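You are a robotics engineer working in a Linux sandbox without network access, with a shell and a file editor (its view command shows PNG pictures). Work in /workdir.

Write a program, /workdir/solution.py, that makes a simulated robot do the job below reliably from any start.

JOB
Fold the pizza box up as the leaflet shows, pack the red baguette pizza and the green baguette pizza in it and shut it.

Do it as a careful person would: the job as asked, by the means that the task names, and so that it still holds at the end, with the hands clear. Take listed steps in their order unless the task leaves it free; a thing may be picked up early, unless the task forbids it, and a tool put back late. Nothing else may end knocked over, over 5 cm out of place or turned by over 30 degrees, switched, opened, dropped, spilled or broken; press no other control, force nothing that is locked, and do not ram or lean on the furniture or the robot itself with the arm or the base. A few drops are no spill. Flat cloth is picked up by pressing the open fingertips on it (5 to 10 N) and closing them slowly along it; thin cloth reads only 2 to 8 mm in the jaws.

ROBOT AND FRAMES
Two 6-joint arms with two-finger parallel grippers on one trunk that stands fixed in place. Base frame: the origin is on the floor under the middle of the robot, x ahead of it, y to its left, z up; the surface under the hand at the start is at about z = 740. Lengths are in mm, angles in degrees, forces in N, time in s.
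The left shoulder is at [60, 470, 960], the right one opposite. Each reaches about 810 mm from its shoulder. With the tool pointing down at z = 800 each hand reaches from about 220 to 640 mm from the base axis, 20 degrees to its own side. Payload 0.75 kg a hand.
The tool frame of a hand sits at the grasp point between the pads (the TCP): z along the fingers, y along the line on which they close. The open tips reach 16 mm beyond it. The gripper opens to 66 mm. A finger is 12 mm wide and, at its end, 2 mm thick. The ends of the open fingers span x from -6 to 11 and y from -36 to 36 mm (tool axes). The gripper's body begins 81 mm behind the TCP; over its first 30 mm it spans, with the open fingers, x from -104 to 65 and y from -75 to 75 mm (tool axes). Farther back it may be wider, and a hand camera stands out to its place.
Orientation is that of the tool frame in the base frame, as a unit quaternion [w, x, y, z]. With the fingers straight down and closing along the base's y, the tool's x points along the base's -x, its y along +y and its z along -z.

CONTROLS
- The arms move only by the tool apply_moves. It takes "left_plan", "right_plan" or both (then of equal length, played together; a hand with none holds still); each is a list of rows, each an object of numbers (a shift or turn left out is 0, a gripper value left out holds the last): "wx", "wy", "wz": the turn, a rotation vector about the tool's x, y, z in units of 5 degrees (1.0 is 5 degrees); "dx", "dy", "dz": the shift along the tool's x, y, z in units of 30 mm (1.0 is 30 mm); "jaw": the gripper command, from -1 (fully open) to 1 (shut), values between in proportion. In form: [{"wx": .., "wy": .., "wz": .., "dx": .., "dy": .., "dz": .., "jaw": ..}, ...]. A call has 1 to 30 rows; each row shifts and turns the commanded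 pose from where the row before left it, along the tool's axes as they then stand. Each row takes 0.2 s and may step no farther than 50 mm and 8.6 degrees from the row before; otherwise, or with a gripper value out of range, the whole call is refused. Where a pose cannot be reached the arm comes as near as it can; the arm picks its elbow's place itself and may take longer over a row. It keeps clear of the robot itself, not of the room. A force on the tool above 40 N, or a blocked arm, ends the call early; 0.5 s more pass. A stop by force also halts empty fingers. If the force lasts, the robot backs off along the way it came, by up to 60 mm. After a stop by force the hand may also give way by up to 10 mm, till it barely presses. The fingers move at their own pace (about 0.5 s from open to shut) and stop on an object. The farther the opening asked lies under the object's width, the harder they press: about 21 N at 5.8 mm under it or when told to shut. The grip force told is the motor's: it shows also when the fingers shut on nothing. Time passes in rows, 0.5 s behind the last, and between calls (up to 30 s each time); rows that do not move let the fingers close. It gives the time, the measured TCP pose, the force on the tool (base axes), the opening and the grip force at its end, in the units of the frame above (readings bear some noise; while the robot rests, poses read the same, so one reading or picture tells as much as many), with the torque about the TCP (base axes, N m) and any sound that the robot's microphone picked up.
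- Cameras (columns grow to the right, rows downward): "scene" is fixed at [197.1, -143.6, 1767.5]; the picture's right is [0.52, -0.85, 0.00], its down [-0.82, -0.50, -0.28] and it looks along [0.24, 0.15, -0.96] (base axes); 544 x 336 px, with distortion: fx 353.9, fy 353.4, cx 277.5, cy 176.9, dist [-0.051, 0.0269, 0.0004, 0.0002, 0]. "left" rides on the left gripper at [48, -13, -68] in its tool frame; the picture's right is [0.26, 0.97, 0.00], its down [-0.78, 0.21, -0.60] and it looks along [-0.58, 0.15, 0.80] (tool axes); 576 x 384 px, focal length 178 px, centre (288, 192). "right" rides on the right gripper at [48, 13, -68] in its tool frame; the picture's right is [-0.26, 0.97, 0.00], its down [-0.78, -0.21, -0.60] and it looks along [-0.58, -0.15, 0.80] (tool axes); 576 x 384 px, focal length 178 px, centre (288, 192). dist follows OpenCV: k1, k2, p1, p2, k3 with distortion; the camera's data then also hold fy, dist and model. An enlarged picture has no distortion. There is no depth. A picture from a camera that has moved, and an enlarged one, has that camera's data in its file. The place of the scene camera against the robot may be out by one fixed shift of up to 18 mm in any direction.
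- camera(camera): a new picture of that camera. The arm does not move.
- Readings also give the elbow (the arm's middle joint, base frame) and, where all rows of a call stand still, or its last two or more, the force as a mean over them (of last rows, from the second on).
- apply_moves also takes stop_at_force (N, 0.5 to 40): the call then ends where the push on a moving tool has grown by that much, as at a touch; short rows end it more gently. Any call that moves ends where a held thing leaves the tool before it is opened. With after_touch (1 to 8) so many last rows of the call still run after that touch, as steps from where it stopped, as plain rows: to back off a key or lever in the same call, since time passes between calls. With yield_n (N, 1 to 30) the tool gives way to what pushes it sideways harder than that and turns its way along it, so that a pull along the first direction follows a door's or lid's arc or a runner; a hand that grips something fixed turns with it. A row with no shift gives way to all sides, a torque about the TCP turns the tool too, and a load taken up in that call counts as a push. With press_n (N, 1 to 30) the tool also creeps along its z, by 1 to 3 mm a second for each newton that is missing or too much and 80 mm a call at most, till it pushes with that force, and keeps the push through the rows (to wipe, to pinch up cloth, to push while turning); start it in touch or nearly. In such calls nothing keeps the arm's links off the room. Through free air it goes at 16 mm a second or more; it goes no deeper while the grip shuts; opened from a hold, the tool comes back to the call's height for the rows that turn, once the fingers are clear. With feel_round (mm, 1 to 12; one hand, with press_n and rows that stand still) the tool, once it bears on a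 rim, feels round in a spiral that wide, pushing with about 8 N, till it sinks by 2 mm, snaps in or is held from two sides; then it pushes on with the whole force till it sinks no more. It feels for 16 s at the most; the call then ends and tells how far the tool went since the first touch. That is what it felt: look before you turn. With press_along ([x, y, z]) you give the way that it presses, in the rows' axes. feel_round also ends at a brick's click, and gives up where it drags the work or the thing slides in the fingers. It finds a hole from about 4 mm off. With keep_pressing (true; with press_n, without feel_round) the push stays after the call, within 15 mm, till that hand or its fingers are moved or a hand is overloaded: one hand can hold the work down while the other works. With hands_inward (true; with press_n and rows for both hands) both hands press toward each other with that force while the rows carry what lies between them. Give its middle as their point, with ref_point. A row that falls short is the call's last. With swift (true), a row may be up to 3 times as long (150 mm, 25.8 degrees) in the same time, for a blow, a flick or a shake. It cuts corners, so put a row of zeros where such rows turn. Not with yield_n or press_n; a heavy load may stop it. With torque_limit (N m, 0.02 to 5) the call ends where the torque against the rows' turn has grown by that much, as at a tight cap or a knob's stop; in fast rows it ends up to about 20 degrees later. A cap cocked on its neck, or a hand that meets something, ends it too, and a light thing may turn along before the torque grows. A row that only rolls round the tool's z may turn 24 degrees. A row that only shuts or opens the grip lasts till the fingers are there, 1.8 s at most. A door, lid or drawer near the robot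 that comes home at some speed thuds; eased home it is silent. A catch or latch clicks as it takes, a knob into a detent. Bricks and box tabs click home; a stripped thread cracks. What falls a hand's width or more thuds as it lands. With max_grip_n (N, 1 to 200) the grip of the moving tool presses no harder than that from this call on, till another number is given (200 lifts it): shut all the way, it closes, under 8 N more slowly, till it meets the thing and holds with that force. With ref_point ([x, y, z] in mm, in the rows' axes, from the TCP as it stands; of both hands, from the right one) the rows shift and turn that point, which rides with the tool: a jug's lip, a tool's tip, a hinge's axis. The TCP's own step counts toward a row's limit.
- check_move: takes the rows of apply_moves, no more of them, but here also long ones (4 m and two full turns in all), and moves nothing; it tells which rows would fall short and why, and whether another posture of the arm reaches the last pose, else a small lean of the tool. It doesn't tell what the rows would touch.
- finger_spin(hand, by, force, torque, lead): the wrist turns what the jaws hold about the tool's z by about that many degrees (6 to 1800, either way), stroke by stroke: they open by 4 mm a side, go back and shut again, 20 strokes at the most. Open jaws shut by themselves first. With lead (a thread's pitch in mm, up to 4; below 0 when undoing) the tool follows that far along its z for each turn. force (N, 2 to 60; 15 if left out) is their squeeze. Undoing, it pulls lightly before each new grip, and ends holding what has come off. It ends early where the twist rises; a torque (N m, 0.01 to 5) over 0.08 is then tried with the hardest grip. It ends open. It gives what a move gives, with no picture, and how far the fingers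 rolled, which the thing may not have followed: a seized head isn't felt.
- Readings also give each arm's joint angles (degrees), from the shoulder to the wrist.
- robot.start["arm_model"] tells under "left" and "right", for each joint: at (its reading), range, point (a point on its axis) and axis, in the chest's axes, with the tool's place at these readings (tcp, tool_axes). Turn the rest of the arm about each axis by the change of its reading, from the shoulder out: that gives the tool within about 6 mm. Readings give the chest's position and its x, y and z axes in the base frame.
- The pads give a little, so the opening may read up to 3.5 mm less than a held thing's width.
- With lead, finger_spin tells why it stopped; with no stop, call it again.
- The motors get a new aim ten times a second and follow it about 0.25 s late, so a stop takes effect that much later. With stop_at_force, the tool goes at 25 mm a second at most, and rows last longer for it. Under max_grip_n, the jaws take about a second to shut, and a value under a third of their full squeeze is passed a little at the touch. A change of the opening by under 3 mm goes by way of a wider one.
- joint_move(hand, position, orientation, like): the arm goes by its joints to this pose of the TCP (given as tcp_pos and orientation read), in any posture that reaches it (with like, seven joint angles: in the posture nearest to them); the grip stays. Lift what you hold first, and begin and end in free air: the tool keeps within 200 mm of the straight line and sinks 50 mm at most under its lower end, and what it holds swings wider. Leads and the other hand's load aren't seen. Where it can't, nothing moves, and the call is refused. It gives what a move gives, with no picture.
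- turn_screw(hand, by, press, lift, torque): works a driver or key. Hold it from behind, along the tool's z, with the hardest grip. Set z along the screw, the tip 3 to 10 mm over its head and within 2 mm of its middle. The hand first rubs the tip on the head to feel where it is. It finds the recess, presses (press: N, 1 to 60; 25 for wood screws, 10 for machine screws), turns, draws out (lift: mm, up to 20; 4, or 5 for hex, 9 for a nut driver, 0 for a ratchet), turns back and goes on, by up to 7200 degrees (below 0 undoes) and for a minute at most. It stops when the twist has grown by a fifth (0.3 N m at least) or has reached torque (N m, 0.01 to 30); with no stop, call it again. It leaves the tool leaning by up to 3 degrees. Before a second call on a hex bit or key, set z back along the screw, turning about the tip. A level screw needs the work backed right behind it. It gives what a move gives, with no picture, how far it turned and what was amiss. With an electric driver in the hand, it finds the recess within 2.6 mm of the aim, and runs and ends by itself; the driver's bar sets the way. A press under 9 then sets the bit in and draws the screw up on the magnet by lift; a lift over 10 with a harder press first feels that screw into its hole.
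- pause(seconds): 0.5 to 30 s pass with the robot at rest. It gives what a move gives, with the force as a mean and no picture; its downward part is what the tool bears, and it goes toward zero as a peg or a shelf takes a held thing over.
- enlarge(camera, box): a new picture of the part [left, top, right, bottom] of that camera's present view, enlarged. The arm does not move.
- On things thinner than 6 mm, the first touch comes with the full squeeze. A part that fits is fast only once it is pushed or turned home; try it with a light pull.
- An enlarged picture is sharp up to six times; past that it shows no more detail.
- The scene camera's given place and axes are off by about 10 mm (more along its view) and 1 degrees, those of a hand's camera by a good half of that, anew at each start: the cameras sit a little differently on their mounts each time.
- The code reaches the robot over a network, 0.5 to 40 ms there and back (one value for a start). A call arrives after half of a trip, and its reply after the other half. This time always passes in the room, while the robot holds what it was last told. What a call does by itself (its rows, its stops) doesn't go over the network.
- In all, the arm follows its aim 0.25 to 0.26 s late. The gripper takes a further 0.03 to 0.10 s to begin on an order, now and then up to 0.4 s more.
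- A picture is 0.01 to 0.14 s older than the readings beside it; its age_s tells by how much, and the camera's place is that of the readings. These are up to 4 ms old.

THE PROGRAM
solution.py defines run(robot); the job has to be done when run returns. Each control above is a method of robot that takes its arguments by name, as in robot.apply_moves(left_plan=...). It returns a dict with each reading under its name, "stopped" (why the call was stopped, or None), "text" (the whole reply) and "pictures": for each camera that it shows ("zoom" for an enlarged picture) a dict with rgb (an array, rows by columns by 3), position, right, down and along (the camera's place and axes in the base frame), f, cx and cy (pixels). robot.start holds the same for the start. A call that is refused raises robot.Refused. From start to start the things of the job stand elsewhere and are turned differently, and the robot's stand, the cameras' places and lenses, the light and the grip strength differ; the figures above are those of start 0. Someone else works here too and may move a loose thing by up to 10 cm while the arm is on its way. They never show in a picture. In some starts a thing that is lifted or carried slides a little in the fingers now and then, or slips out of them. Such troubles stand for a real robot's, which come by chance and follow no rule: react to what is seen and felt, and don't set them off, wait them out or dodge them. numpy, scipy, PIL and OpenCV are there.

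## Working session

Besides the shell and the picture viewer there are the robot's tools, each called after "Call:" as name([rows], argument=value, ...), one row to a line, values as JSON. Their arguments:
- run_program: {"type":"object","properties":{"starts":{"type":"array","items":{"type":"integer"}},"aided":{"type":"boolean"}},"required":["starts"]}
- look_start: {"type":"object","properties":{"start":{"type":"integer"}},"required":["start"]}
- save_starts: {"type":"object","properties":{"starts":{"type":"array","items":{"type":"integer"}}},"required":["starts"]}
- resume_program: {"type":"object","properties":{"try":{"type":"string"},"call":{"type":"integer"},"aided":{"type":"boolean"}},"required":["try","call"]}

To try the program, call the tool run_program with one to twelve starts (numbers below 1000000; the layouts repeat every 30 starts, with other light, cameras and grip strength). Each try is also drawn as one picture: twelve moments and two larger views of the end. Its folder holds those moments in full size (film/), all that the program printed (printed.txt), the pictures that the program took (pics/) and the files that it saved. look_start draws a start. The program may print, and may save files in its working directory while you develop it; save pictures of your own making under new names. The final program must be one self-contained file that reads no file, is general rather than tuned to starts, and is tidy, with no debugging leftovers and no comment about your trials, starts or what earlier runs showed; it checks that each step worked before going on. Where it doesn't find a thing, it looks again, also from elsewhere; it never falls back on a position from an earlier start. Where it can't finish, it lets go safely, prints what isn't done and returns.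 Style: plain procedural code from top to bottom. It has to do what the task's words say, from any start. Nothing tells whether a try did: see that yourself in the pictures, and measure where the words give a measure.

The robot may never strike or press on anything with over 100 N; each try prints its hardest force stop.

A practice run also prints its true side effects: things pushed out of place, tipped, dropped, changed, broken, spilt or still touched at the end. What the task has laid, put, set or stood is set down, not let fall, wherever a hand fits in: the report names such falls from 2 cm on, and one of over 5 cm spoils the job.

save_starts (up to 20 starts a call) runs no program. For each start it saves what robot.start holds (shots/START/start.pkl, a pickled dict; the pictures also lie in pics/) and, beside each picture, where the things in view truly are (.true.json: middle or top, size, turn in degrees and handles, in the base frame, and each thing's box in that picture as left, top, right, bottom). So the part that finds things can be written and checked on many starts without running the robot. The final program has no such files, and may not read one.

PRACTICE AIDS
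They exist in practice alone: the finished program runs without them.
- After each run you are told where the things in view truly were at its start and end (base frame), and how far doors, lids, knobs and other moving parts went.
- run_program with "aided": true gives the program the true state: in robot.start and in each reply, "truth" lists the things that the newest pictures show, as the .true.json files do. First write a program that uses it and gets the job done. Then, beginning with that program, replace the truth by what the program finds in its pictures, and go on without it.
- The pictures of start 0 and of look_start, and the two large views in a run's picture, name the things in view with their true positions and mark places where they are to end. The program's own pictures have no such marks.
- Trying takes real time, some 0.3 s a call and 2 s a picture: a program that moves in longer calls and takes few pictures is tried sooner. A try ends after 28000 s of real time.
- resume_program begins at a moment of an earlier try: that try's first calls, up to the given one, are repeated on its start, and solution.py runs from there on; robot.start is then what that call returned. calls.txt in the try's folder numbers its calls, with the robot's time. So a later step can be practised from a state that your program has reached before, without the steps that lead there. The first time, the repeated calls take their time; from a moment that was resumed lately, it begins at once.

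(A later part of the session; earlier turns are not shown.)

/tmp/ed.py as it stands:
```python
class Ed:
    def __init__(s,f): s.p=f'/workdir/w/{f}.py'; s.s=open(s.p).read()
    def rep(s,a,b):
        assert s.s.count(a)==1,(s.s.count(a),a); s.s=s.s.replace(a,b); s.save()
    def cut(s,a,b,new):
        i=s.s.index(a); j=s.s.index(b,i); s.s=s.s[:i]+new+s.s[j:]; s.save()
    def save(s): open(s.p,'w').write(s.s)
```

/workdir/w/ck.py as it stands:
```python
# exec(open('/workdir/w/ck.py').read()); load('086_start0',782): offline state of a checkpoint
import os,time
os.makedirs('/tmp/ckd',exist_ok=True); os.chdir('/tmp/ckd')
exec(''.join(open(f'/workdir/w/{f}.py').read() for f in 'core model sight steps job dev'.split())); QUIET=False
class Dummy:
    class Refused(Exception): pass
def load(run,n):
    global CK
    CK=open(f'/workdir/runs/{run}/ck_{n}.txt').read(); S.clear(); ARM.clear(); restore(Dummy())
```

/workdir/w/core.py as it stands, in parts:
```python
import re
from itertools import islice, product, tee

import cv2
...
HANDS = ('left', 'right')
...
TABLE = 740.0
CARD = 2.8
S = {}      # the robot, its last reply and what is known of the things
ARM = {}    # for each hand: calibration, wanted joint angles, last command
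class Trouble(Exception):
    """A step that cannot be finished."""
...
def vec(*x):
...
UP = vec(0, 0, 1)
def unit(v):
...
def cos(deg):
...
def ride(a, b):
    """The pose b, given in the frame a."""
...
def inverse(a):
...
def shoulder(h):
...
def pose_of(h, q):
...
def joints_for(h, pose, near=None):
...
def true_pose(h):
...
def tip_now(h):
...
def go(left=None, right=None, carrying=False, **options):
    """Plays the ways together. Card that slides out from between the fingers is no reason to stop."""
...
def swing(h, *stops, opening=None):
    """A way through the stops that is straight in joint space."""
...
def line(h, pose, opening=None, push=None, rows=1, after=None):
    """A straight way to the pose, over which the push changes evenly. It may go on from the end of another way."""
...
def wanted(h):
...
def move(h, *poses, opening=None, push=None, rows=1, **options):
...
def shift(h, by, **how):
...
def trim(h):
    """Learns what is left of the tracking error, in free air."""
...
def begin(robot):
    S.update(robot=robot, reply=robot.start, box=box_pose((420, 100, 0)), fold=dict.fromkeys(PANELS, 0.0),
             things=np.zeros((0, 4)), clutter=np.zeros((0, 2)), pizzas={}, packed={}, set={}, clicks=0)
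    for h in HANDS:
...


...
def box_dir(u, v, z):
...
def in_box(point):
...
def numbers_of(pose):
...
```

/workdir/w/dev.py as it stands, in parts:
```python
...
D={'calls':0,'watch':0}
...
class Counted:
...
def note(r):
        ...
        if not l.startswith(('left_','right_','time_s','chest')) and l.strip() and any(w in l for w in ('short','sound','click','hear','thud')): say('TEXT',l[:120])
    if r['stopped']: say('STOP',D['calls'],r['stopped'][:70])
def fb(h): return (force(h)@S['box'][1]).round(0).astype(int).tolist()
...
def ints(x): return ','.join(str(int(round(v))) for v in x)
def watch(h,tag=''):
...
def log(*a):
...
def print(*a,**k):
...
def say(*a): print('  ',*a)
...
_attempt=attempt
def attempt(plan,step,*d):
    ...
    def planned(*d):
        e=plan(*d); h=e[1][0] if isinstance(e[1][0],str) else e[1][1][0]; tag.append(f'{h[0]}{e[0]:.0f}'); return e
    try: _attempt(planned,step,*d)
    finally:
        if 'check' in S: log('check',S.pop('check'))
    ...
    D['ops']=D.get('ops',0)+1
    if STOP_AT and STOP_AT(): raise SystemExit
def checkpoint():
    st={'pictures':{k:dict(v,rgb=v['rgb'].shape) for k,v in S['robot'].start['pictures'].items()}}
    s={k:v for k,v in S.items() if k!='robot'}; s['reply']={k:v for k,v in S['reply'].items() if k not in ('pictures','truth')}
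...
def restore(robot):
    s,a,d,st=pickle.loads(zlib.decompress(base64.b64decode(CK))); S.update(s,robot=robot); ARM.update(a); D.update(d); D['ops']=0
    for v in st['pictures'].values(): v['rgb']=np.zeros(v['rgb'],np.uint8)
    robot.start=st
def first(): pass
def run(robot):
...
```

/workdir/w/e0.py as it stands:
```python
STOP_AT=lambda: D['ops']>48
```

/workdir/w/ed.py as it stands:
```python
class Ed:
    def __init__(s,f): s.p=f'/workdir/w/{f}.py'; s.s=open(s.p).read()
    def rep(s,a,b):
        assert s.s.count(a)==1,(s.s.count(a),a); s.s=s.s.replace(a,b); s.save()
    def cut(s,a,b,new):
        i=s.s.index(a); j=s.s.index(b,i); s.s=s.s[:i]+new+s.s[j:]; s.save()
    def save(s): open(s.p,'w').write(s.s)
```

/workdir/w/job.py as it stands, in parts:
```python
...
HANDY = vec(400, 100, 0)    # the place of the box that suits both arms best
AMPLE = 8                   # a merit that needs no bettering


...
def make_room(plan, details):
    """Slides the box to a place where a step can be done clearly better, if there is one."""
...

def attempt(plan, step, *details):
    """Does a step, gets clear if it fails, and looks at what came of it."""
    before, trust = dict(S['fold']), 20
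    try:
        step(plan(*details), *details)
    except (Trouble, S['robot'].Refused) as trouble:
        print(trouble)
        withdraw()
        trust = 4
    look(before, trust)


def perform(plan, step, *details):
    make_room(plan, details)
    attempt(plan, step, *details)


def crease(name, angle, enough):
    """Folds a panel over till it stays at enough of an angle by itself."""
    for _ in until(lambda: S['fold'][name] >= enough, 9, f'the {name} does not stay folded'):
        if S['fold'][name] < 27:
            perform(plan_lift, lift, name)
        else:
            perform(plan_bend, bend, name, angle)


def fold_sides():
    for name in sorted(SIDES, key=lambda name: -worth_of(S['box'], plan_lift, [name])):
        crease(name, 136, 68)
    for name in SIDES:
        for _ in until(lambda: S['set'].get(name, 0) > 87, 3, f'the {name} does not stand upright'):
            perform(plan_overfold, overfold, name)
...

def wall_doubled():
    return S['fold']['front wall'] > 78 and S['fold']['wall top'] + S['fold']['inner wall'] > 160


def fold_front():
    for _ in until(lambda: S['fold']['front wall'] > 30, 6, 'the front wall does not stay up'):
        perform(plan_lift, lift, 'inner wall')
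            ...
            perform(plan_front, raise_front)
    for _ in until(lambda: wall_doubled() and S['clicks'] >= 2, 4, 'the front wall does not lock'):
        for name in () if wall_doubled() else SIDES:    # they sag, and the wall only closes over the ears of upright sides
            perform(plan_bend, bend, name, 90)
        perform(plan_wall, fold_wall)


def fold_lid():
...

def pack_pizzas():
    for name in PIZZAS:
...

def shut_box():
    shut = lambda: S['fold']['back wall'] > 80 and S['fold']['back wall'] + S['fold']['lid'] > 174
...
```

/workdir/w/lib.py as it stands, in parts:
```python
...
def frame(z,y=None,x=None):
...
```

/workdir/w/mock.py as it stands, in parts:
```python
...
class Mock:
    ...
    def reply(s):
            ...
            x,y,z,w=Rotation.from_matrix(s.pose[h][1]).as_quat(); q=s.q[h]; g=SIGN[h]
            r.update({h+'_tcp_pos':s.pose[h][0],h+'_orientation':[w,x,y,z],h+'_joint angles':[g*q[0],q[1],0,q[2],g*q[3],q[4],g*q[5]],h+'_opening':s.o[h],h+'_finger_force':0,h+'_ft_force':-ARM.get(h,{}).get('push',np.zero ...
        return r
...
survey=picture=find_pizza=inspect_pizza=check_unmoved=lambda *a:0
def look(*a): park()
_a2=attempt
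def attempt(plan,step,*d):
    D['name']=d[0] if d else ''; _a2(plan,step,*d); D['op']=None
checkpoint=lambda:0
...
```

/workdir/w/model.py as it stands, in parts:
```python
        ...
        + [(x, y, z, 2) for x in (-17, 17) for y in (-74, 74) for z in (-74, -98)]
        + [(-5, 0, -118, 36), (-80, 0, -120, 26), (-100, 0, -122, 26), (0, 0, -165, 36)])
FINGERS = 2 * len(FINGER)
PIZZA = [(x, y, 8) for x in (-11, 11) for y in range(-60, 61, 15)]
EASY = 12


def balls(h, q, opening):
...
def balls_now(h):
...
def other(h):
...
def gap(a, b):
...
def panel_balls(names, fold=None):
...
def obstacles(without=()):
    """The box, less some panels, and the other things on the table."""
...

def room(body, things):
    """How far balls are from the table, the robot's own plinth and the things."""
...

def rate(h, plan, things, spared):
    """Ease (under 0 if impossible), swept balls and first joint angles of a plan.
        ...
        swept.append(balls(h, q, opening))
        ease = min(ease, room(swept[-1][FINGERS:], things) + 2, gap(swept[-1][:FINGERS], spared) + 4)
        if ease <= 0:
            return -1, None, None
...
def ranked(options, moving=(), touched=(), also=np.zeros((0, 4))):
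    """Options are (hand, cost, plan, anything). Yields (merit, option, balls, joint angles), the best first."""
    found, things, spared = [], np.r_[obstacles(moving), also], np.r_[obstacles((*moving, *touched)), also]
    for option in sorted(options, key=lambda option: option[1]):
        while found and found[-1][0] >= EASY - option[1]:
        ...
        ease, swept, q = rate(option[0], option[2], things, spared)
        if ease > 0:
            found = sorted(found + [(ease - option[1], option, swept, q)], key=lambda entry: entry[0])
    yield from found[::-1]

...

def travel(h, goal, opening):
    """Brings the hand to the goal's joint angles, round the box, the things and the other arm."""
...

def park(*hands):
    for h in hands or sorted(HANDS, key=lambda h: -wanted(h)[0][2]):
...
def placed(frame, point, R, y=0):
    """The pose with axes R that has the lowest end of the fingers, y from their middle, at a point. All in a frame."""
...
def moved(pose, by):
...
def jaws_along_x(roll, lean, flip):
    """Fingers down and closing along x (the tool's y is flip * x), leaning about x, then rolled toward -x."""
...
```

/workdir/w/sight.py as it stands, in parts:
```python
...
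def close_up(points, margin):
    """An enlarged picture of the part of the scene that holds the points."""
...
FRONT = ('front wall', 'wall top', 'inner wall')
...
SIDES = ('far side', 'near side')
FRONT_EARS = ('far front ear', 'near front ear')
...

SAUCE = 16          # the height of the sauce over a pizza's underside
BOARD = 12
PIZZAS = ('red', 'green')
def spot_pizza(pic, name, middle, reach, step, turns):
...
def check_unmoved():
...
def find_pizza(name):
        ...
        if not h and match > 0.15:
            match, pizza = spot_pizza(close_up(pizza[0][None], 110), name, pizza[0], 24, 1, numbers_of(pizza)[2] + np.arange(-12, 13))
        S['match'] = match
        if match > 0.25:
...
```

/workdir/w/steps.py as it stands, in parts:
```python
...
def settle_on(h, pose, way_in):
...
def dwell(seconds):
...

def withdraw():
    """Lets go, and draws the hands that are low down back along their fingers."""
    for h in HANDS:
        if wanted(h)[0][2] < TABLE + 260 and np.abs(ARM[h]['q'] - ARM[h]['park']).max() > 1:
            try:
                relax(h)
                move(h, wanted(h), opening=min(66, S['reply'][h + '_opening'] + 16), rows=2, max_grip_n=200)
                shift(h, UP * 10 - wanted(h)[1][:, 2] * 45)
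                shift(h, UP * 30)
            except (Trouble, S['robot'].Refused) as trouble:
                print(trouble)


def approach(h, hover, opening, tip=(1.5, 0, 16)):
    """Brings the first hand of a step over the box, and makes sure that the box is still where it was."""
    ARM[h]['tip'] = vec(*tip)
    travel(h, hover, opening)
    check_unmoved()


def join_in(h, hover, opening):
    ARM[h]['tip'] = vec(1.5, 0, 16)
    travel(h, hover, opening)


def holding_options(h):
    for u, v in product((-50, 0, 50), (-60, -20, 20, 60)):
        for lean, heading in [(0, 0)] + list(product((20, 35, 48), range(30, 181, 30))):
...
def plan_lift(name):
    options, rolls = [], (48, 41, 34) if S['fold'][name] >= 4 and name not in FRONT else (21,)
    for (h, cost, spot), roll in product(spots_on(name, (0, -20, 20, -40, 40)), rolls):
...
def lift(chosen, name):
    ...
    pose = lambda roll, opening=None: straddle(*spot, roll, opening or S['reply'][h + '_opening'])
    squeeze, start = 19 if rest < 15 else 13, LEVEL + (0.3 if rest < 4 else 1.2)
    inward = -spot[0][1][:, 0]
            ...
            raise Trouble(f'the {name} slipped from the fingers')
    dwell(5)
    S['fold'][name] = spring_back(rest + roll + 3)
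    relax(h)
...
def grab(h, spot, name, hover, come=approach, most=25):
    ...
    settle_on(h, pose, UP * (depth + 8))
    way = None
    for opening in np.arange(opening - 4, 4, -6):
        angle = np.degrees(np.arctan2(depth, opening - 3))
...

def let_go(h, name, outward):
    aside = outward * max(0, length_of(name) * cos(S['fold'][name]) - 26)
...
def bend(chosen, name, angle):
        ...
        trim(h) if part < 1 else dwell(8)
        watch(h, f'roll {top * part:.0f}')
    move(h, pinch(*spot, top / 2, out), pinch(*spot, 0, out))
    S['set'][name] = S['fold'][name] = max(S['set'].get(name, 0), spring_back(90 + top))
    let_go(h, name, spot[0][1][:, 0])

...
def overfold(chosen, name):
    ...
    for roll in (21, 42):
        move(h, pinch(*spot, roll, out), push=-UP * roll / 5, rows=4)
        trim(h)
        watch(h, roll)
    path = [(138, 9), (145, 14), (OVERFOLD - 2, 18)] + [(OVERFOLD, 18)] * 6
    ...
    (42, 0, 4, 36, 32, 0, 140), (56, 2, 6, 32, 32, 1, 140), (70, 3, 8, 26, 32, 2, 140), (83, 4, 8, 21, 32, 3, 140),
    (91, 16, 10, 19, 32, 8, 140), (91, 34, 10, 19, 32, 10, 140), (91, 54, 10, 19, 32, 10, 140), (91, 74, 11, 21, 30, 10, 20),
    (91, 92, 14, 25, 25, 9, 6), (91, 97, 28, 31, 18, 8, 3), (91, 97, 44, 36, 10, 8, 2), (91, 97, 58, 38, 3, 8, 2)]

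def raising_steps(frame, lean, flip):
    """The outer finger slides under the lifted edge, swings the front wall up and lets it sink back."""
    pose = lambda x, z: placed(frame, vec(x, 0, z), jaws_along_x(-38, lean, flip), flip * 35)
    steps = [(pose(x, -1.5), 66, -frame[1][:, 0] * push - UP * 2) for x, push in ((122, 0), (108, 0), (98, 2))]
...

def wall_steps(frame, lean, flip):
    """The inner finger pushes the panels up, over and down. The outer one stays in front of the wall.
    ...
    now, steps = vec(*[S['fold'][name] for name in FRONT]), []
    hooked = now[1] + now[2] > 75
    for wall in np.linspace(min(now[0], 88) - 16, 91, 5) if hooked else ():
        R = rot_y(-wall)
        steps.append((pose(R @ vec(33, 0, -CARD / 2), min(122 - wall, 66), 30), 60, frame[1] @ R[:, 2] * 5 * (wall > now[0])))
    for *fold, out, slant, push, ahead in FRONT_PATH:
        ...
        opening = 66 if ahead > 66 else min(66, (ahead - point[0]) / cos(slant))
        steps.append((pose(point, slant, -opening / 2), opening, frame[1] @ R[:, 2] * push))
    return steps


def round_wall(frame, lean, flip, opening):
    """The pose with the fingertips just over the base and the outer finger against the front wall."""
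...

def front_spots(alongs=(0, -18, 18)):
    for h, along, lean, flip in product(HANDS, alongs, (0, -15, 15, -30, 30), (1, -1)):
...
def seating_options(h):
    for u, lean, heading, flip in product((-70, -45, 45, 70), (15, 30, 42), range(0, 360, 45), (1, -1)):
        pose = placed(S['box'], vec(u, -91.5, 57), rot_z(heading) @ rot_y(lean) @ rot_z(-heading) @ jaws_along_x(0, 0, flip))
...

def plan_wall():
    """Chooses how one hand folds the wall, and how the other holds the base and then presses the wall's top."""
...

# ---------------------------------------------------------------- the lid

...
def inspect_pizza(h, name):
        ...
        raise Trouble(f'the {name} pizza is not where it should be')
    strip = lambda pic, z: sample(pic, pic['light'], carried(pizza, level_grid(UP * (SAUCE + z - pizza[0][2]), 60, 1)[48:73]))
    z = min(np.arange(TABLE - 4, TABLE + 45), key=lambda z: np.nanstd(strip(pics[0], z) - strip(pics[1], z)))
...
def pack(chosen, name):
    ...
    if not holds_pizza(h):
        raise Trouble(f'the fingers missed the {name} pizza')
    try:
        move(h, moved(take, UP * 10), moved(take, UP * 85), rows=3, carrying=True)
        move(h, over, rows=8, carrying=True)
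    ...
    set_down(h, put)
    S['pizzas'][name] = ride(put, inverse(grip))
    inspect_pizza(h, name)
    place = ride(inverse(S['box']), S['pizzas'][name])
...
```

```bash
cd /workdir; for f in core model sight steps job; do cp w/$f.py w/${f}_v4.py.txt; done; cat > /tmp/p1.py <<'E'
exec(open('/workdir/w/ed.py').read())
e=Ed('core')
e.rep("packed={}, set={}, clicks=0)","packed={}, set={}, tried=[], squeeze=18, clicks=0)")
e=Ed('model')
e.rep("+ [(-5, 0, -118, 36), (-80,","+ [(-5, 0, -118, 36), (42, 0, -135, 24), (-80,")
e.cut("def room(body, things):","def rate(",'''def off_plinth(body):
    x, _, z, r = body.T
    return (np.hypot(np.maximum(x - 178, 0), np.maximum(z - 840, 0)) - r).min()


def room(body, things):
    """How far balls are from the table, the robot's own plinth and the things."""
    return min((body[:, 2] - body[:, 3]).min() - TABLE, off_plinth(body), gap(body, things))


''')
e.rep('''        ease = min(ease, room(swept[-1][FINGERS:], things) + 2, gap(swept[-1][:FINGERS], spared) + 4)
''','''        fingers, arm = np.split(swept[-1], [FINGERS])
        ease = min(ease, room(arm, things) + 2, gap(fingers, spared) + 4, off_plinth(fingers) - 4)
''')
e.rep('''"""Options are (hand, cost, plan, anything). Yields (merit, option, balls, joint angles), the best first."""''',
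'''"""Options are (hand, cost, plan, anything). Yields (merit, option, balls, joint angles), the best first.

    Postures from which a step has failed count for less."""''')
e.rep('''        if ease > 0:
            found = sorted(''','''        if ease > 0:
            ease -= sum(np.abs(q - failed).max() < 4 for failed in S['tried'])
            found = sorted(''')
e.cut("def travel(","def park(",'''def backed_off(h, q, rise, back):
    """A posture higher up and back along the fingers, in a list that is empty if there is none."""
    p, R = pose_of(h, q)
    there, margin = joints_for(h, (p + UP * rise - R[:, 2] * back, R), q)
    return [there] if rise and margin > 2 and np.abs(there - q).max() < 60 else []


def travel(h, goal, opening):
    """Brings the hand to the goal's joint angles, round the box, the things and the other arm."""
    things, start = np.r_[obstacles(), balls_now(other(h)) + (0, 0, 0, 4)], ARM[h]['q']
    free = lambda q, opening=opening: room(balls(h, q, opening), things)
    enough, best = min(25, free(start) - 1, free(goal) - 1), (-np.inf, None)
    for middle, off in product(([], [ARM[h]['park']]), ((0, 0), (60, 0), (25, 60), (130, 0), (60, 110), (220, 0))):
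        way = swing(h, *backed_off(h, start, *off), *middle, *backed_off(h, goal, *off), goal, opening=opening)
        best = max(best, (min(free(q) for q, _, _ in way), way), key=lambda entry: entry[0])
        if best[0] >= enough:
            break
    if best[0] < min(enough, 3):
        raise Trouble(f'the {h} hand finds no free way')
    wait = [(start, opening, None)] * 2 * (free(start, S['reply'][h + '_opening']) < 40)
    go(**{h: wait + best[1] + [(goal, None, None)]})


''')
e=Ed('steps')
e.cut("def withdraw():","def holding_options(",'''def withdraw():
    """Lets go, and draws the hands that are low down back along their fingers. A hand that pins the box goes last."""
    for h in sorted(HANDS, key=lambda h: -S['reply'][h + '_opening']):
        if wanted(h)[0][2] < TABLE + 260 and np.abs(ARM[h]['q'] - ARM[h]['park']).max() > 1:
            try:
                relax(h)
                move(h, wanted(h), opening=66 * (S['reply'][h + '_opening'] > 1), rows=3, max_grip_n=200)
                shift(h, UP * 10 - wanted(h)[1][:, 2] * 45, rows=4)
                shift(h, UP * 30)
            except (Trouble, S['robot'].Refused) as trouble:
                print(trouble)


def join_in(h, hover, opening, tip=(1.5, 0, 16)):
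    """Brings a hand over its work."""
    ARM[h]['tip'] = vec(*tip)
    S['tried'].append(hover)
    travel(h, hover, opening)


def approach(*how):
    """Brings the first hand of a step over the box, and makes sure that the box is still where it was."""
    join_in(*how)
    check_unmoved()


''')
e.rep("(48, 41, 34) if S['fold'][name] >= 4 and name not in FRONT else (21,)","(24,) if name in FRONT else (48, 41, 34) if S['fold'][name] >= 4 else (22,)")
e.cut("    squeeze, start = 19 if rest","    dwell(5)\n    S['fold'][name] = spring_back(rest + roll",'''    grip, start, inward = 17 if rest < 15 else 13, LEVEL + (0.3 if rest < 4 else 1.2), -spot[0][1][:, 0]
    push = -UP * (0.6 * grip + 11 - 3 * inward @ unit(spot[0][0] - shoulder(h))) + inward * 0.3 * grip
    approach(h, hover, min(65.5, width + 6), (1.5, -spot[2] * 27, 16))
    settle_on(h, moved(pose(start), UP * 3), UP * 5)
    bear(h, (pose(start), None, -UP * 2, 2), (pose(start), None, -UP * 13, 2))
    watch(h, f'landed {spot[1:]} {roll}')
    if rest < 4:    # the outer finger has to meet the edge just over the table
        start = level_out(h, spot, push) + 0.2
    else:
        bear(h, (pose(start), None, push, 2))
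    bear(h, (pose(start), None, push, 1), (pose(start, width - 3), 0, push, 8), max_grip_n=float(S['squeeze'] * grip / 17))
    watch(h, 'grip')
    if S['reply'][h + '_opening'] < length_of(name) * cos(rest) - 7.5:
        raise Trouble(f'the {name} slid under the fingers')
    felt = S['reply'][h + '_finger_force']
    S['squeeze'] = np.clip(S['squeeze'] + 0.6 * (grip - felt), 14, 22)
    for angle in np.linspace(0, roll, int(roll / 13) + 2)[1:]:
        bear(h, (pose(angle), None, inward * 0.25 * felt - UP * (0.7 * felt + 6.5), 4))
        watch(h, angle)
        if S['reply'][h + '_opening'] < width - 20:
            S['fold'][name] = max(rest, spring_back(rest + angle - 6)) + 1.2
            raise Trouble(f'the {name} slipped from the fingers')
''')
e.cut("    way = None\n    for opening in np.arange(opening - 4","def let_go(",'''    push = lambda angle: -UP * np.interp(angle, (30, 70), (8, 3))    # keeps the box from sliding away under the inner finger
    way = line(h, pose, None, push(rest), 2)
    for opening in np.arange(opening - 4, 4, -6):
        angle = np.degrees(np.arctan2(depth, opening - 3))
        way = line(h, fork(spot, name, angle, depth + (angle - rest) / 25)[0], opening, push(angle), 2, way)
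    out = length_of(name) - depth - (90 - rest) / 30
    go(**{h: line(h, pinch(*spot, 0, out), 0, push(90), 4, way)})
    watch(h, 'shut')
    if S['reply'][h + '_opening'] > 3.6:    # a grip that has stalled only goes on after it has been eased
        move(h, wanted(h), opening=S['reply'][h + '_opening'] + 3)
        move(h, wanted(h), opening=0, rows=3)
        watch(h, 'shut')
    if not 1 < S['reply'][h + '_opening'] < 10:
        raise Trouble(f'the fingers did not shut on the {name}')
    return out + np.clip(true_pose(h)[0][2] - wanted(h)[0][2], -6, 6)


''')
e.rep('''        watch(h, f'roll {top * part:.0f}')
''','''        watch(h, f'roll {top * part:.0f}')
        if S['reply'][h + '_opening'] < 1:
            raise Trouble(f'the {name} slipped from the fingers')
''')
e.rep('''        move(h, pinch(*spot, roll, out), push=-UP * roll / 5, rows=4)
        trim(h)
''','''        move(h, pinch(*spot, roll, out), push=-UP * roll / 4, rows=4)
        trim(h)
''')
e.cut("    (91, 16, 10, 19, 32, 8, 140)","\n\ndef raising_steps",'''    (91, 16, 10, 19, 32, 7, 140), (91, 34, 10, 19, 32, 8, 140), (91, 54, 10, 19, 32, 8, 140), (91, 74, 11, 21, 30, 8, 20),
    (91, 92, 14, 25, 25, 7, 6), (91, 97, 28, 31, 18, 7, 3), (91, 97, 44, 36, 10, 7, 2), (91, 97, 57, 40, 4, 8, 2),
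    (91, 97, 63, 42, 2, 8, 2)]
''')
e.rep('''    hooked = now[1] + now[2] > 75
''','''    hooked = now[1] + now[2] > 75
    if wall_doubled():
        return [(pose(vec(10, 0, z), 2, 15), 30, np.zeros(3)) for z in (75, 55, 40, 26, 14)]
''')
e.rep('''        steps.append((pose(point, slant, -opening / 2), opening, frame[1] @ R[:, 2] * push))
''','''        steps.append((pose(point, slant, -opening / 2), opening, frame[1] @ np.minimum(R[:, 2], UP) * push))
''')
e.rep("def wall_steps(",'''def wall_doubled():
    """The front wall only stays upright with its inner wall down."""
    return S['fold']['front wall'] > 75


def wall_steps(''')
e.cut("def round_wall(","def front_spots(",'''def round_wall(frame, lean, flip, opening, height=11):
    """The pose with the fingertips low on the double wall and the outer finger against its front."""
    return placed(frame, vec(CARD / 2, 0, height), jaws_along_x(-2, lean, flip), flip * opening / 2)


''')
e.rep("product((-70, -45, 45, 70), (15, 30, 42)","product((-76, -55, 55, 76), (15, 30, 42)")
e.cut("def plan_wall():","# ---------------------------------------------------------------- the lid",'''def plan_wall_at(along):
    options = []
    for h, cost, spot in front_spots([along]):
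        steps = wall_steps(*spot)
        plan = [(moved(steps[0][0], box_dir(0, -30, 25)), 66)] + [step[:2] for step in steps[::2]] + [(round_wall(*spot, 12), 12)]
        options.append((h, cost, plan, (steps, spot)))
    merit, work, hold = choose_pair(options, FRONT, FRONT_EARS, panel_balls(FRONT, dict(zip(FRONT, (91, 74, 11)))))
    squeezing = work[2][-len(balls_now(work[1][0])):]
    for seat in ranked(seating_options(hold[1][0]), FRONT, also=squeezing + (0, 0, 0, 8)):
        return min(merit, seat[0] + 3), work, hold, seat
    raise Trouble('no room')


def plan_wall():
    """Chooses how one hand folds the wall, and how the other holds the base and then presses the wall's top."""
    found = []
    for along in (18, -18, 0):
        with suppress(Trouble):
            found.append(plan_wall_at(along))
            if found[-1][0] >= AMPLE:
                break
    if not found:
        raise Trouble('the hands cannot both get at the front wall')
    return max(found, key=lambda entry: entry[0])


def fold_wall(chosen):
    """Folds the wall top over and the inner wall down, and squeezes the double wall."""
    _, (_, (h, _, _, (steps, spot)), _, hover), hold, seat = chosen
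    hold_base(hold)
    join_in(h, hover, steps[0][1])
    settle_on(h, steps[0][0], box_dir(0, -10, 0))
    S['fold'].update({name: max(S['fold'][name] + 2, angle) for name, angle in zip(FRONT, (50, 38, 12))})
    follow(**{h: steps[1:-4]})
    dwell(5)
    watch(h, 'held')
    follow(**{h: steps[-4:]})
    S['fold'].update(zip(FRONT, (52, 46, 60)))
    height = 11
    for k in until(lambda: S['reply'][h + '_opening'] < 9.5, 9, 'the inner wall does not go down'):
        opening = S['reply'][h + '_opening']
        if k:    # a grip that has stalled only goes on after it has been eased
            height = np.clip(height + 0.6 * (12 - in_box(tip_now(h))[2]), 6, 16)
            move(h, round_wall(*spot, opening, height), opening=opening + 1)
        move(h, round_wall(*spot, max(10, opening - 10), height), opening=0, push=np.zeros(3), rows=10)
        watch(h, 'shut')
    S['fold'].update(zip(FRONT + SIDES + FRONT_EARS, (90, 80, 100, 89, 89, 90, 90)))
    seat_tabs(seat, h, round_wall(*spot, 9, height))
    move(h, wanted(h), opening=30, push=np.zeros(3), rows=3)
    shift(h, UP * 70, rows=5)


def seat_tabs(seat, squeezer, planned):
    """While one hand holds the double wall loosely, the other presses on its top till the tabs click into their slots."""
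    _, (h, _, ((above, _), _), pose), _, hover = seat
    move(squeezer, planned, opening=7.5, push=-UP * 4, rows=4)
    watch(squeezer, 'eased')
    stop_holding(h)
    join_in(h, hover, 0)
    pose = moved(pose, box_dir(0, (in_box(true_pose(squeezer)[0]) - in_box(planned[0]))[1], 0))
    settle_on(h, moved(pose, UP * 5), UP * 6)
    for opening in (6, 8.5, 4, 7, None):
        for push in (4, 13, 21, 26):
            bear(h, (pose, None, -UP * push, 2))
            watch(h, push)
        dwell(6)
        watch(h, 'held')
        if S['clicks'] >= 2 or opening is None:
            break
        bear(h, (pose, None, -UP * 3, 3))
        for opening in (0, opening):
            move(squeezer, planned, opening=opening, rows=5)
    relax(h)
    move(h, above)


''')
e.rep("UP * (SAUCE + z - pizza[0][2])","UP * (FLANK + z - pizza[0][2])")
e.cut("    S['pizzas'][name] = ride(put, inverse(grip))","@@@" ,"") if 0 else None
e.s=e.s[:e.s.index("    S['pizzas'][name] = ride(put, inverse(grip))")]+"    S['pizzas'][name] = ride(put, inverse(grip))\n"; e.save()
e.rep('''        raise Trouble(f'the fingers missed the {name} pizza')
''','''        raise Trouble(f'the fingers missed the {name} pizza')
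    put = moved(put, put[1] @ ((true_pose(h)[0] - take[0]) @ take[1] * (1, 0, 1)))
''')
e=Ed('sight')
e.rep("SAUCE = 16          # the height of the sauce over a pizza's underside\n","SAUCE = 15          # heights over a pizza's underside\nFLANK = 10\n")
e.rep('''            match, pizza = spot_pizza(close_up(pizza[0][None], 110), name, pizza[0], 24, 1, numbers_of(pizza)[2] + np.arange(-12, 13))
''','''            middle = vec(*pizza[0][:2], TABLE + (CARD if np.abs(in_box(pizza[0])).max() < 90 else BOARD))
            match, pizza = spot_pizza(close_up(middle[None], 110), name, middle, 24, 1, numbers_of(pizza)[2] + np.arange(-12, 13))
''')
e=Ed('core'); e.rep("import re\n","import re\nfrom contextlib import suppress\n")
e=Ed('model'); e.rep("EASY = 12\n","EASY = 12       # room to spare (mm or degrees) beyond which a plan gets no better\nAMPLE = 8       # a merit that needs no bettering\n")
e=Ed('job')
e.rep("AMPLE = 8                   # a merit that needs no bettering\n","")
e.cut("def attempt(","def fold_sides(",'''def attempt(plan, step, *details):
    """Does a step, gets clear if it fails, and looks at what came of it. Tells whether it went through."""
    before, tried = dict(S['fold']), len(S['tried'])
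    try:
        step(plan(*details), *details)
    except (Trouble, S['robot'].Refused) as trouble:
        print(trouble)
        withdraw()
        look(before, 4)
        return False
    del S['tried'][tried:]
    look(before, 20)
    return True


def perform(plan, step, *details):
    make_room(plan, details)
    return attempt(plan, step, *details)


def crease(name, angle, enough):
    """Folds a panel over till it stays at enough of an angle by itself."""
    needed = 30    # how high it has to stand for the fingers to close on it
    for _ in until(lambda: S['fold'][name] >= enough, 12, f'the {name} does not stay folded'):
        if S['fold'][name] < needed:
            perform(plan_lift, lift, name)
        elif not perform(plan_bend, bend, name, angle):
            needed = 38


''')
e.cut("def wall_doubled():","def fold_front():","")
e.rep("wall_doubled() and S['clicks'] >= 2, 4,","wall_doubled() and S['clicks'] >= 2, 6,")
e.rep('''        perform(plan_wall, fold_wall)
''','''        perform(plan_wall, fold_wall)
    S['fold'].update(dict.fromkeys(FRONT, 90))
''')
e.cut("def pack_pizzas():","def shut_box():",'''def all_packed():
    """Looks for the pizzas, and notes those that lie well in the box."""
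    S['packed'] = {}
    for name in PIZZAS:
        find_pizza(name)
    for name in PIZZAS:
        place = ride(inverse(S['box']), S['pizzas'][name])
        if fits_in(place):
            S['packed'][name] = place
            del S['pizzas'][name]
    return not S['pizzas']


def pack_pizzas():
    for _ in until(all_packed, 10, 'the pizzas do not lie in the box'):
        perform(plan_pack, pack, next(name for name in PIZZAS if name in S['pizzas']))


''')
e=Ed('dev')
e.rep("    try: _attempt(planned,step,*d)\n","    try: ok=_attempt(planned,step,*d)\n")
e.rep("    if STOP_AT and STOP_AT(): raise SystemExit\n","    if STOP_AT and STOP_AT(): raise SystemExit\n    return ok\n")
e.rep("S.update(s,robot=robot); ARM.update(a)","S.update(tried=[],squeeze=18); S.update(s,robot=robot); ARM.update(a)")
e.rep("if r['stopped']: say('STOP',D['calls'],r['stopped'][:70])","if r['stopped']: say('STOP',D['calls'],r['stopped'][:90].replace('stopped in ','').replace('the force on the tool passed its limit','40 N').split(';')[0])")
e.rep("def first(): pass",'''_all_packed=all_packed
def all_packed():
    r=_all_packed(); log('PIZZAS',{n:ints(numbers_of(p)) for n,p in S['packed'].items()},{n:ints(numbers_of(p)) for n,p in S['pizzas'].items()},
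        [(n[:3],ints(t['centre']),ints(in_box(vec(*t['centre']))),round(t['yaw'])) for n,t in D.get('T',{}).items() if 'baguette' in n and 'centre' in t]); return r
def first(): pass''')
E
python3 /tmp/p1.py && sed -i "s/D\['name'\]=d\[0\] if d else ''; _a2(plan,step,\*d); D\['op'\]=None/D['name']=d[0] if d else ''; ok=_a2(plan,step,*d); D['op']=None; return ok/; s/^def look(\*a): park()/def look(*a): park()\ndef find_pizza(n):\n    if n not in S['pizzas']: S['pizzas'][n]=ride(S['box'],D['pk'][n])\n_ap=all_packed\ndef all_packed():\n    D['pk']=dict(S['packed']); return _ap()/; s/h+'_finger_force':0/h+'_finger_force':17/" w/mock.py && python3 /tmp/a1.py 2>&1 | grep -v work; (python3 w/mock.py 22 7 0 & python3 w/mock.py 13 2 21; wait)
```

```text
086_start0 439 [400.6  84.8  -0.4] {'F': 51, 'I': 3, 'ns': 90, 'nfe': 89, 'nbe': 91, 'fs': 89, 'ffe': 81, 'fbe': 95}
  pair 10.7 10.8 10.7 (0, -1) seat []
086_start13 471 [393.7 142.1  -9.8] {'F': 50, 'I': 6, 'ns': 82, 'nfe': 89, 'nbe': 93, 'fs': 89, 'ffe': 87, 'fbe': 96}
  pair 3.4 3.4 11.5 (30, -1) seat [(np.float64(5.3), array([ 76., -87.,  73.])), (np.float64(5.3), array([ 76., -86.,  74.]))]
086_start2 452 [401.5  85.9   0.4] {'F': 49, 'I': 5, 'ns': 89, 'nfe': 87, 'nbe': 95, 'fs': 90, 'ffe': 89, 'fbe': 96}
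  pair 10.7 10.8 10.7 (0, -1) seat []
086_start7 555 [404.9  87.   -9.3] {'F': 51, 'I': 7, 'ns': 88, 'nfe': 88, 'nbe': 86, 'fs': 88, 'ffe': 81, 'fbe': 95}
  pair 10.3 10.3 10.7 (0, -1) seat [(np.float64(1.5), array([-87., -90.,  69.])), (np.float64(1.1), array([-87., -93.,  69.]))]
086_start7 687 [429.  140.5  10.7] {'F': 15, 'T': 34, 'I': 53, 'ns': 89, 'nfe': 84, 'nbe': 86, 'fs': 89, 'ffe': 90, 'fbe': 95}
   the hands cannot both get at the front wall
086_start22 380 [401.   84.6  -0.5] {'F': 51, 'ns': 88, 'nfe': 89, 'nbe': 90, 'fs': 89, 'ffe': 89, 'fbe': 95}
  pair 10.7 10.8 10.7 (0, -1) seat [(np.float64(2.8), array([-84., -90.,  72.])), (np.float64(2.6), array([-84., -87.,  71.]))]
22 [cal 0 0.00 0.00 382,96,2 edge 264.0 ['red', 'green'] 1s] [EXC TypeError("can't multiply sequence by non-int of type 'numpy.bool'") [('fold_sides', 1911), ('crease', 1904), ('perform', 1896), ('attempt', 50), ('attempt', 2070), ('attempt', 1883), ('lift', 1261), ('approach', 1151), ('join_in', 1146), ('travel', 558)]] [END 2s cpu 2 sim 0 calls 3] 2s
13 [cal 0 0.00 0.00 483,198,-6 edge 258.0 ['red', 'green'] 2s] [EXC TypeError("can't multiply sequence by non-int of type 'numpy.bool'") [('fold_sides', 1911), ('crease', 1904), ('perform', 1896), ('attempt', 50), ('attempt', 2070), ('attempt', 1883), ('lift', 1261), ('approach', 1151), ('join_in', 1146), ('travel', 558)]] [END 2s cpu 2 sim 0 calls 3] 2s
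7 [cal 0 0.00 0.00 454,203,0 edge 222.0 ['red', 'green'] 1s] [EXC TypeError("can't multiply sequence by non-int of type 'numpy.bool'") [('fold_sides', 1911), ('crease', 1904), ('perform', 1896), ('attempt', 50), ('attempt', 2070), ('attempt', 1883), ('lift', 1261), ('approach', 1151), ('join_in', 1146), ('travel', 558)]] [END 1s cpu 3 sim 0 calls 3] 1s
2 [cal 0 0.00 0.00 354,122,-10 edge 210.0 ['red', 'green'] 1s] [EXC TypeError("can't multiply sequence by non-int of type 'numpy.bool'") [('fold_sides', 1911), ('crease', 1904), ('perform', 1896), ('attempt', 50), ('attempt', 2070), ('attempt', 1883), ('lift', 1261), ('approach', 1151), ('join_in', 1146), ('travel', 558)]] [END 1s cpu 4 sim 0 calls 3] 1s
21 [cal 0 0.00 0.00 493,181,-18 edge 210.0 ['red', 'green'] 1s] [EXC TypeError("can't multiply sequence by non-int of type 'numpy.bool'") [('fold_sides', 1911), ('crease', 1904), ('perform', 1896), ('attempt', 50), ('attempt', 2070), ('attempt', 1883), ('lift', 1261), ('approach', 1151), ('join_in', 1146), ('travel', 558)]] [END 2s cpu 5 sim 0 calls 3] 2s
0 [cal 0 0.00 0.00 417,54,12 edge 258.0 ['red', 'green'] 2s] [EXC TypeError("can't multiply sequence by non-int of type 'numpy.bool'") [('fold_sides', 1911), ('crease', 1904), ('perform', 1896), ('attempt', 50), ('attempt', 2070), ('attempt', 1883), ('lift', 1261), ('approach', 1151), ('join_in', 1146), ('travel', 558)]] [END 2s cpu 5 sim 0 calls 3] 2s
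```

```bash
cd /workdir; cat > /tmp/p2.py <<'E'
exec(open('/workdir/w/ed.py').read())
e=Ed('model')
e.rep("    wait = [(start, opening, None)] * 2 * (free(start, S['reply'][h + '_opening']) < 40)\n","")
e.rep("wait + best[1]","best[1]")
e.rep("lambda q, opening=opening: room","lambda q: room")
E
python3 /tmp/p2.py; (python3 w/mock.py 22 7 0 & python3 w/mock.py 13 2 21; wait)
```

```text
22 [cal 0 0.00 0.00 382,96,2 edge 264.0 ['red', 'green'] 2s] >430,100,0 >400,100,0 [TEXT click click] >415,100,0 >400,100,-10 packred:r2 packgreen:r3 [DONE] [END 30s cpu 29 sim 0 calls 560] 28s
13 [cal 0 0.00 0.00 483,198,-6 edge 258.0 ['red', 'green'] 2s] >370,130,-10 >385,130,-10 earnfe:r4 >370,100,-10 >385,100,0 [TEXT click click] >415,100,0 packred:r-2 >385,85,0 packgreen:r-4 [DONE] [END 47s cpu 44 sim 0 calls 589] 44s
2 [cal 0 0.00 0.00 354,122,-10 edge 210.0 ['red', 'green'] 1s] >385,100,-10 >400,115,-10 >385,100,-10 [TEXT click click] >400,100,0 packred:r-2 >385,85,0 packgreen:r-4 [DONE] [END 29s cpu 72 sim 0 calls 582] 27s
7 [cal 0 0.00 0.00 454,203,0 edge 222.0 ['red', 'green'] 1s] >415,190,10 >445,190,-10 earffe:r-1 >445,160,20 >415,115,0 >400,115,-10 [TEXT click click] >385,100,-10 [DONE] [END 65s cpu 89 sim 0 calls 592] 60s
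21 [cal 0 0.00 0.00 493,181,-18 edge 210.0 ['red', 'green'] 1s] bendns:l-1 >385,115,10 >400,130,0 >370,115,-10 >385,100,0 [TEXT click click] packred:r-2 >400,85,10 packgreen:r-10 [DONE] [END 49s cpu 118 sim 0 calls 590] 46s
0 [cal 0 0.00 0.00 417,54,12 edge 258.0 ['red', 'green'] 1s] >400,100,0 [TEXT click click] >415,100,0 >400,100,-10 packred:r2 packgreen:r4 [DONE] [END 34s cpu 122 sim 0 calls 565] 33s
```

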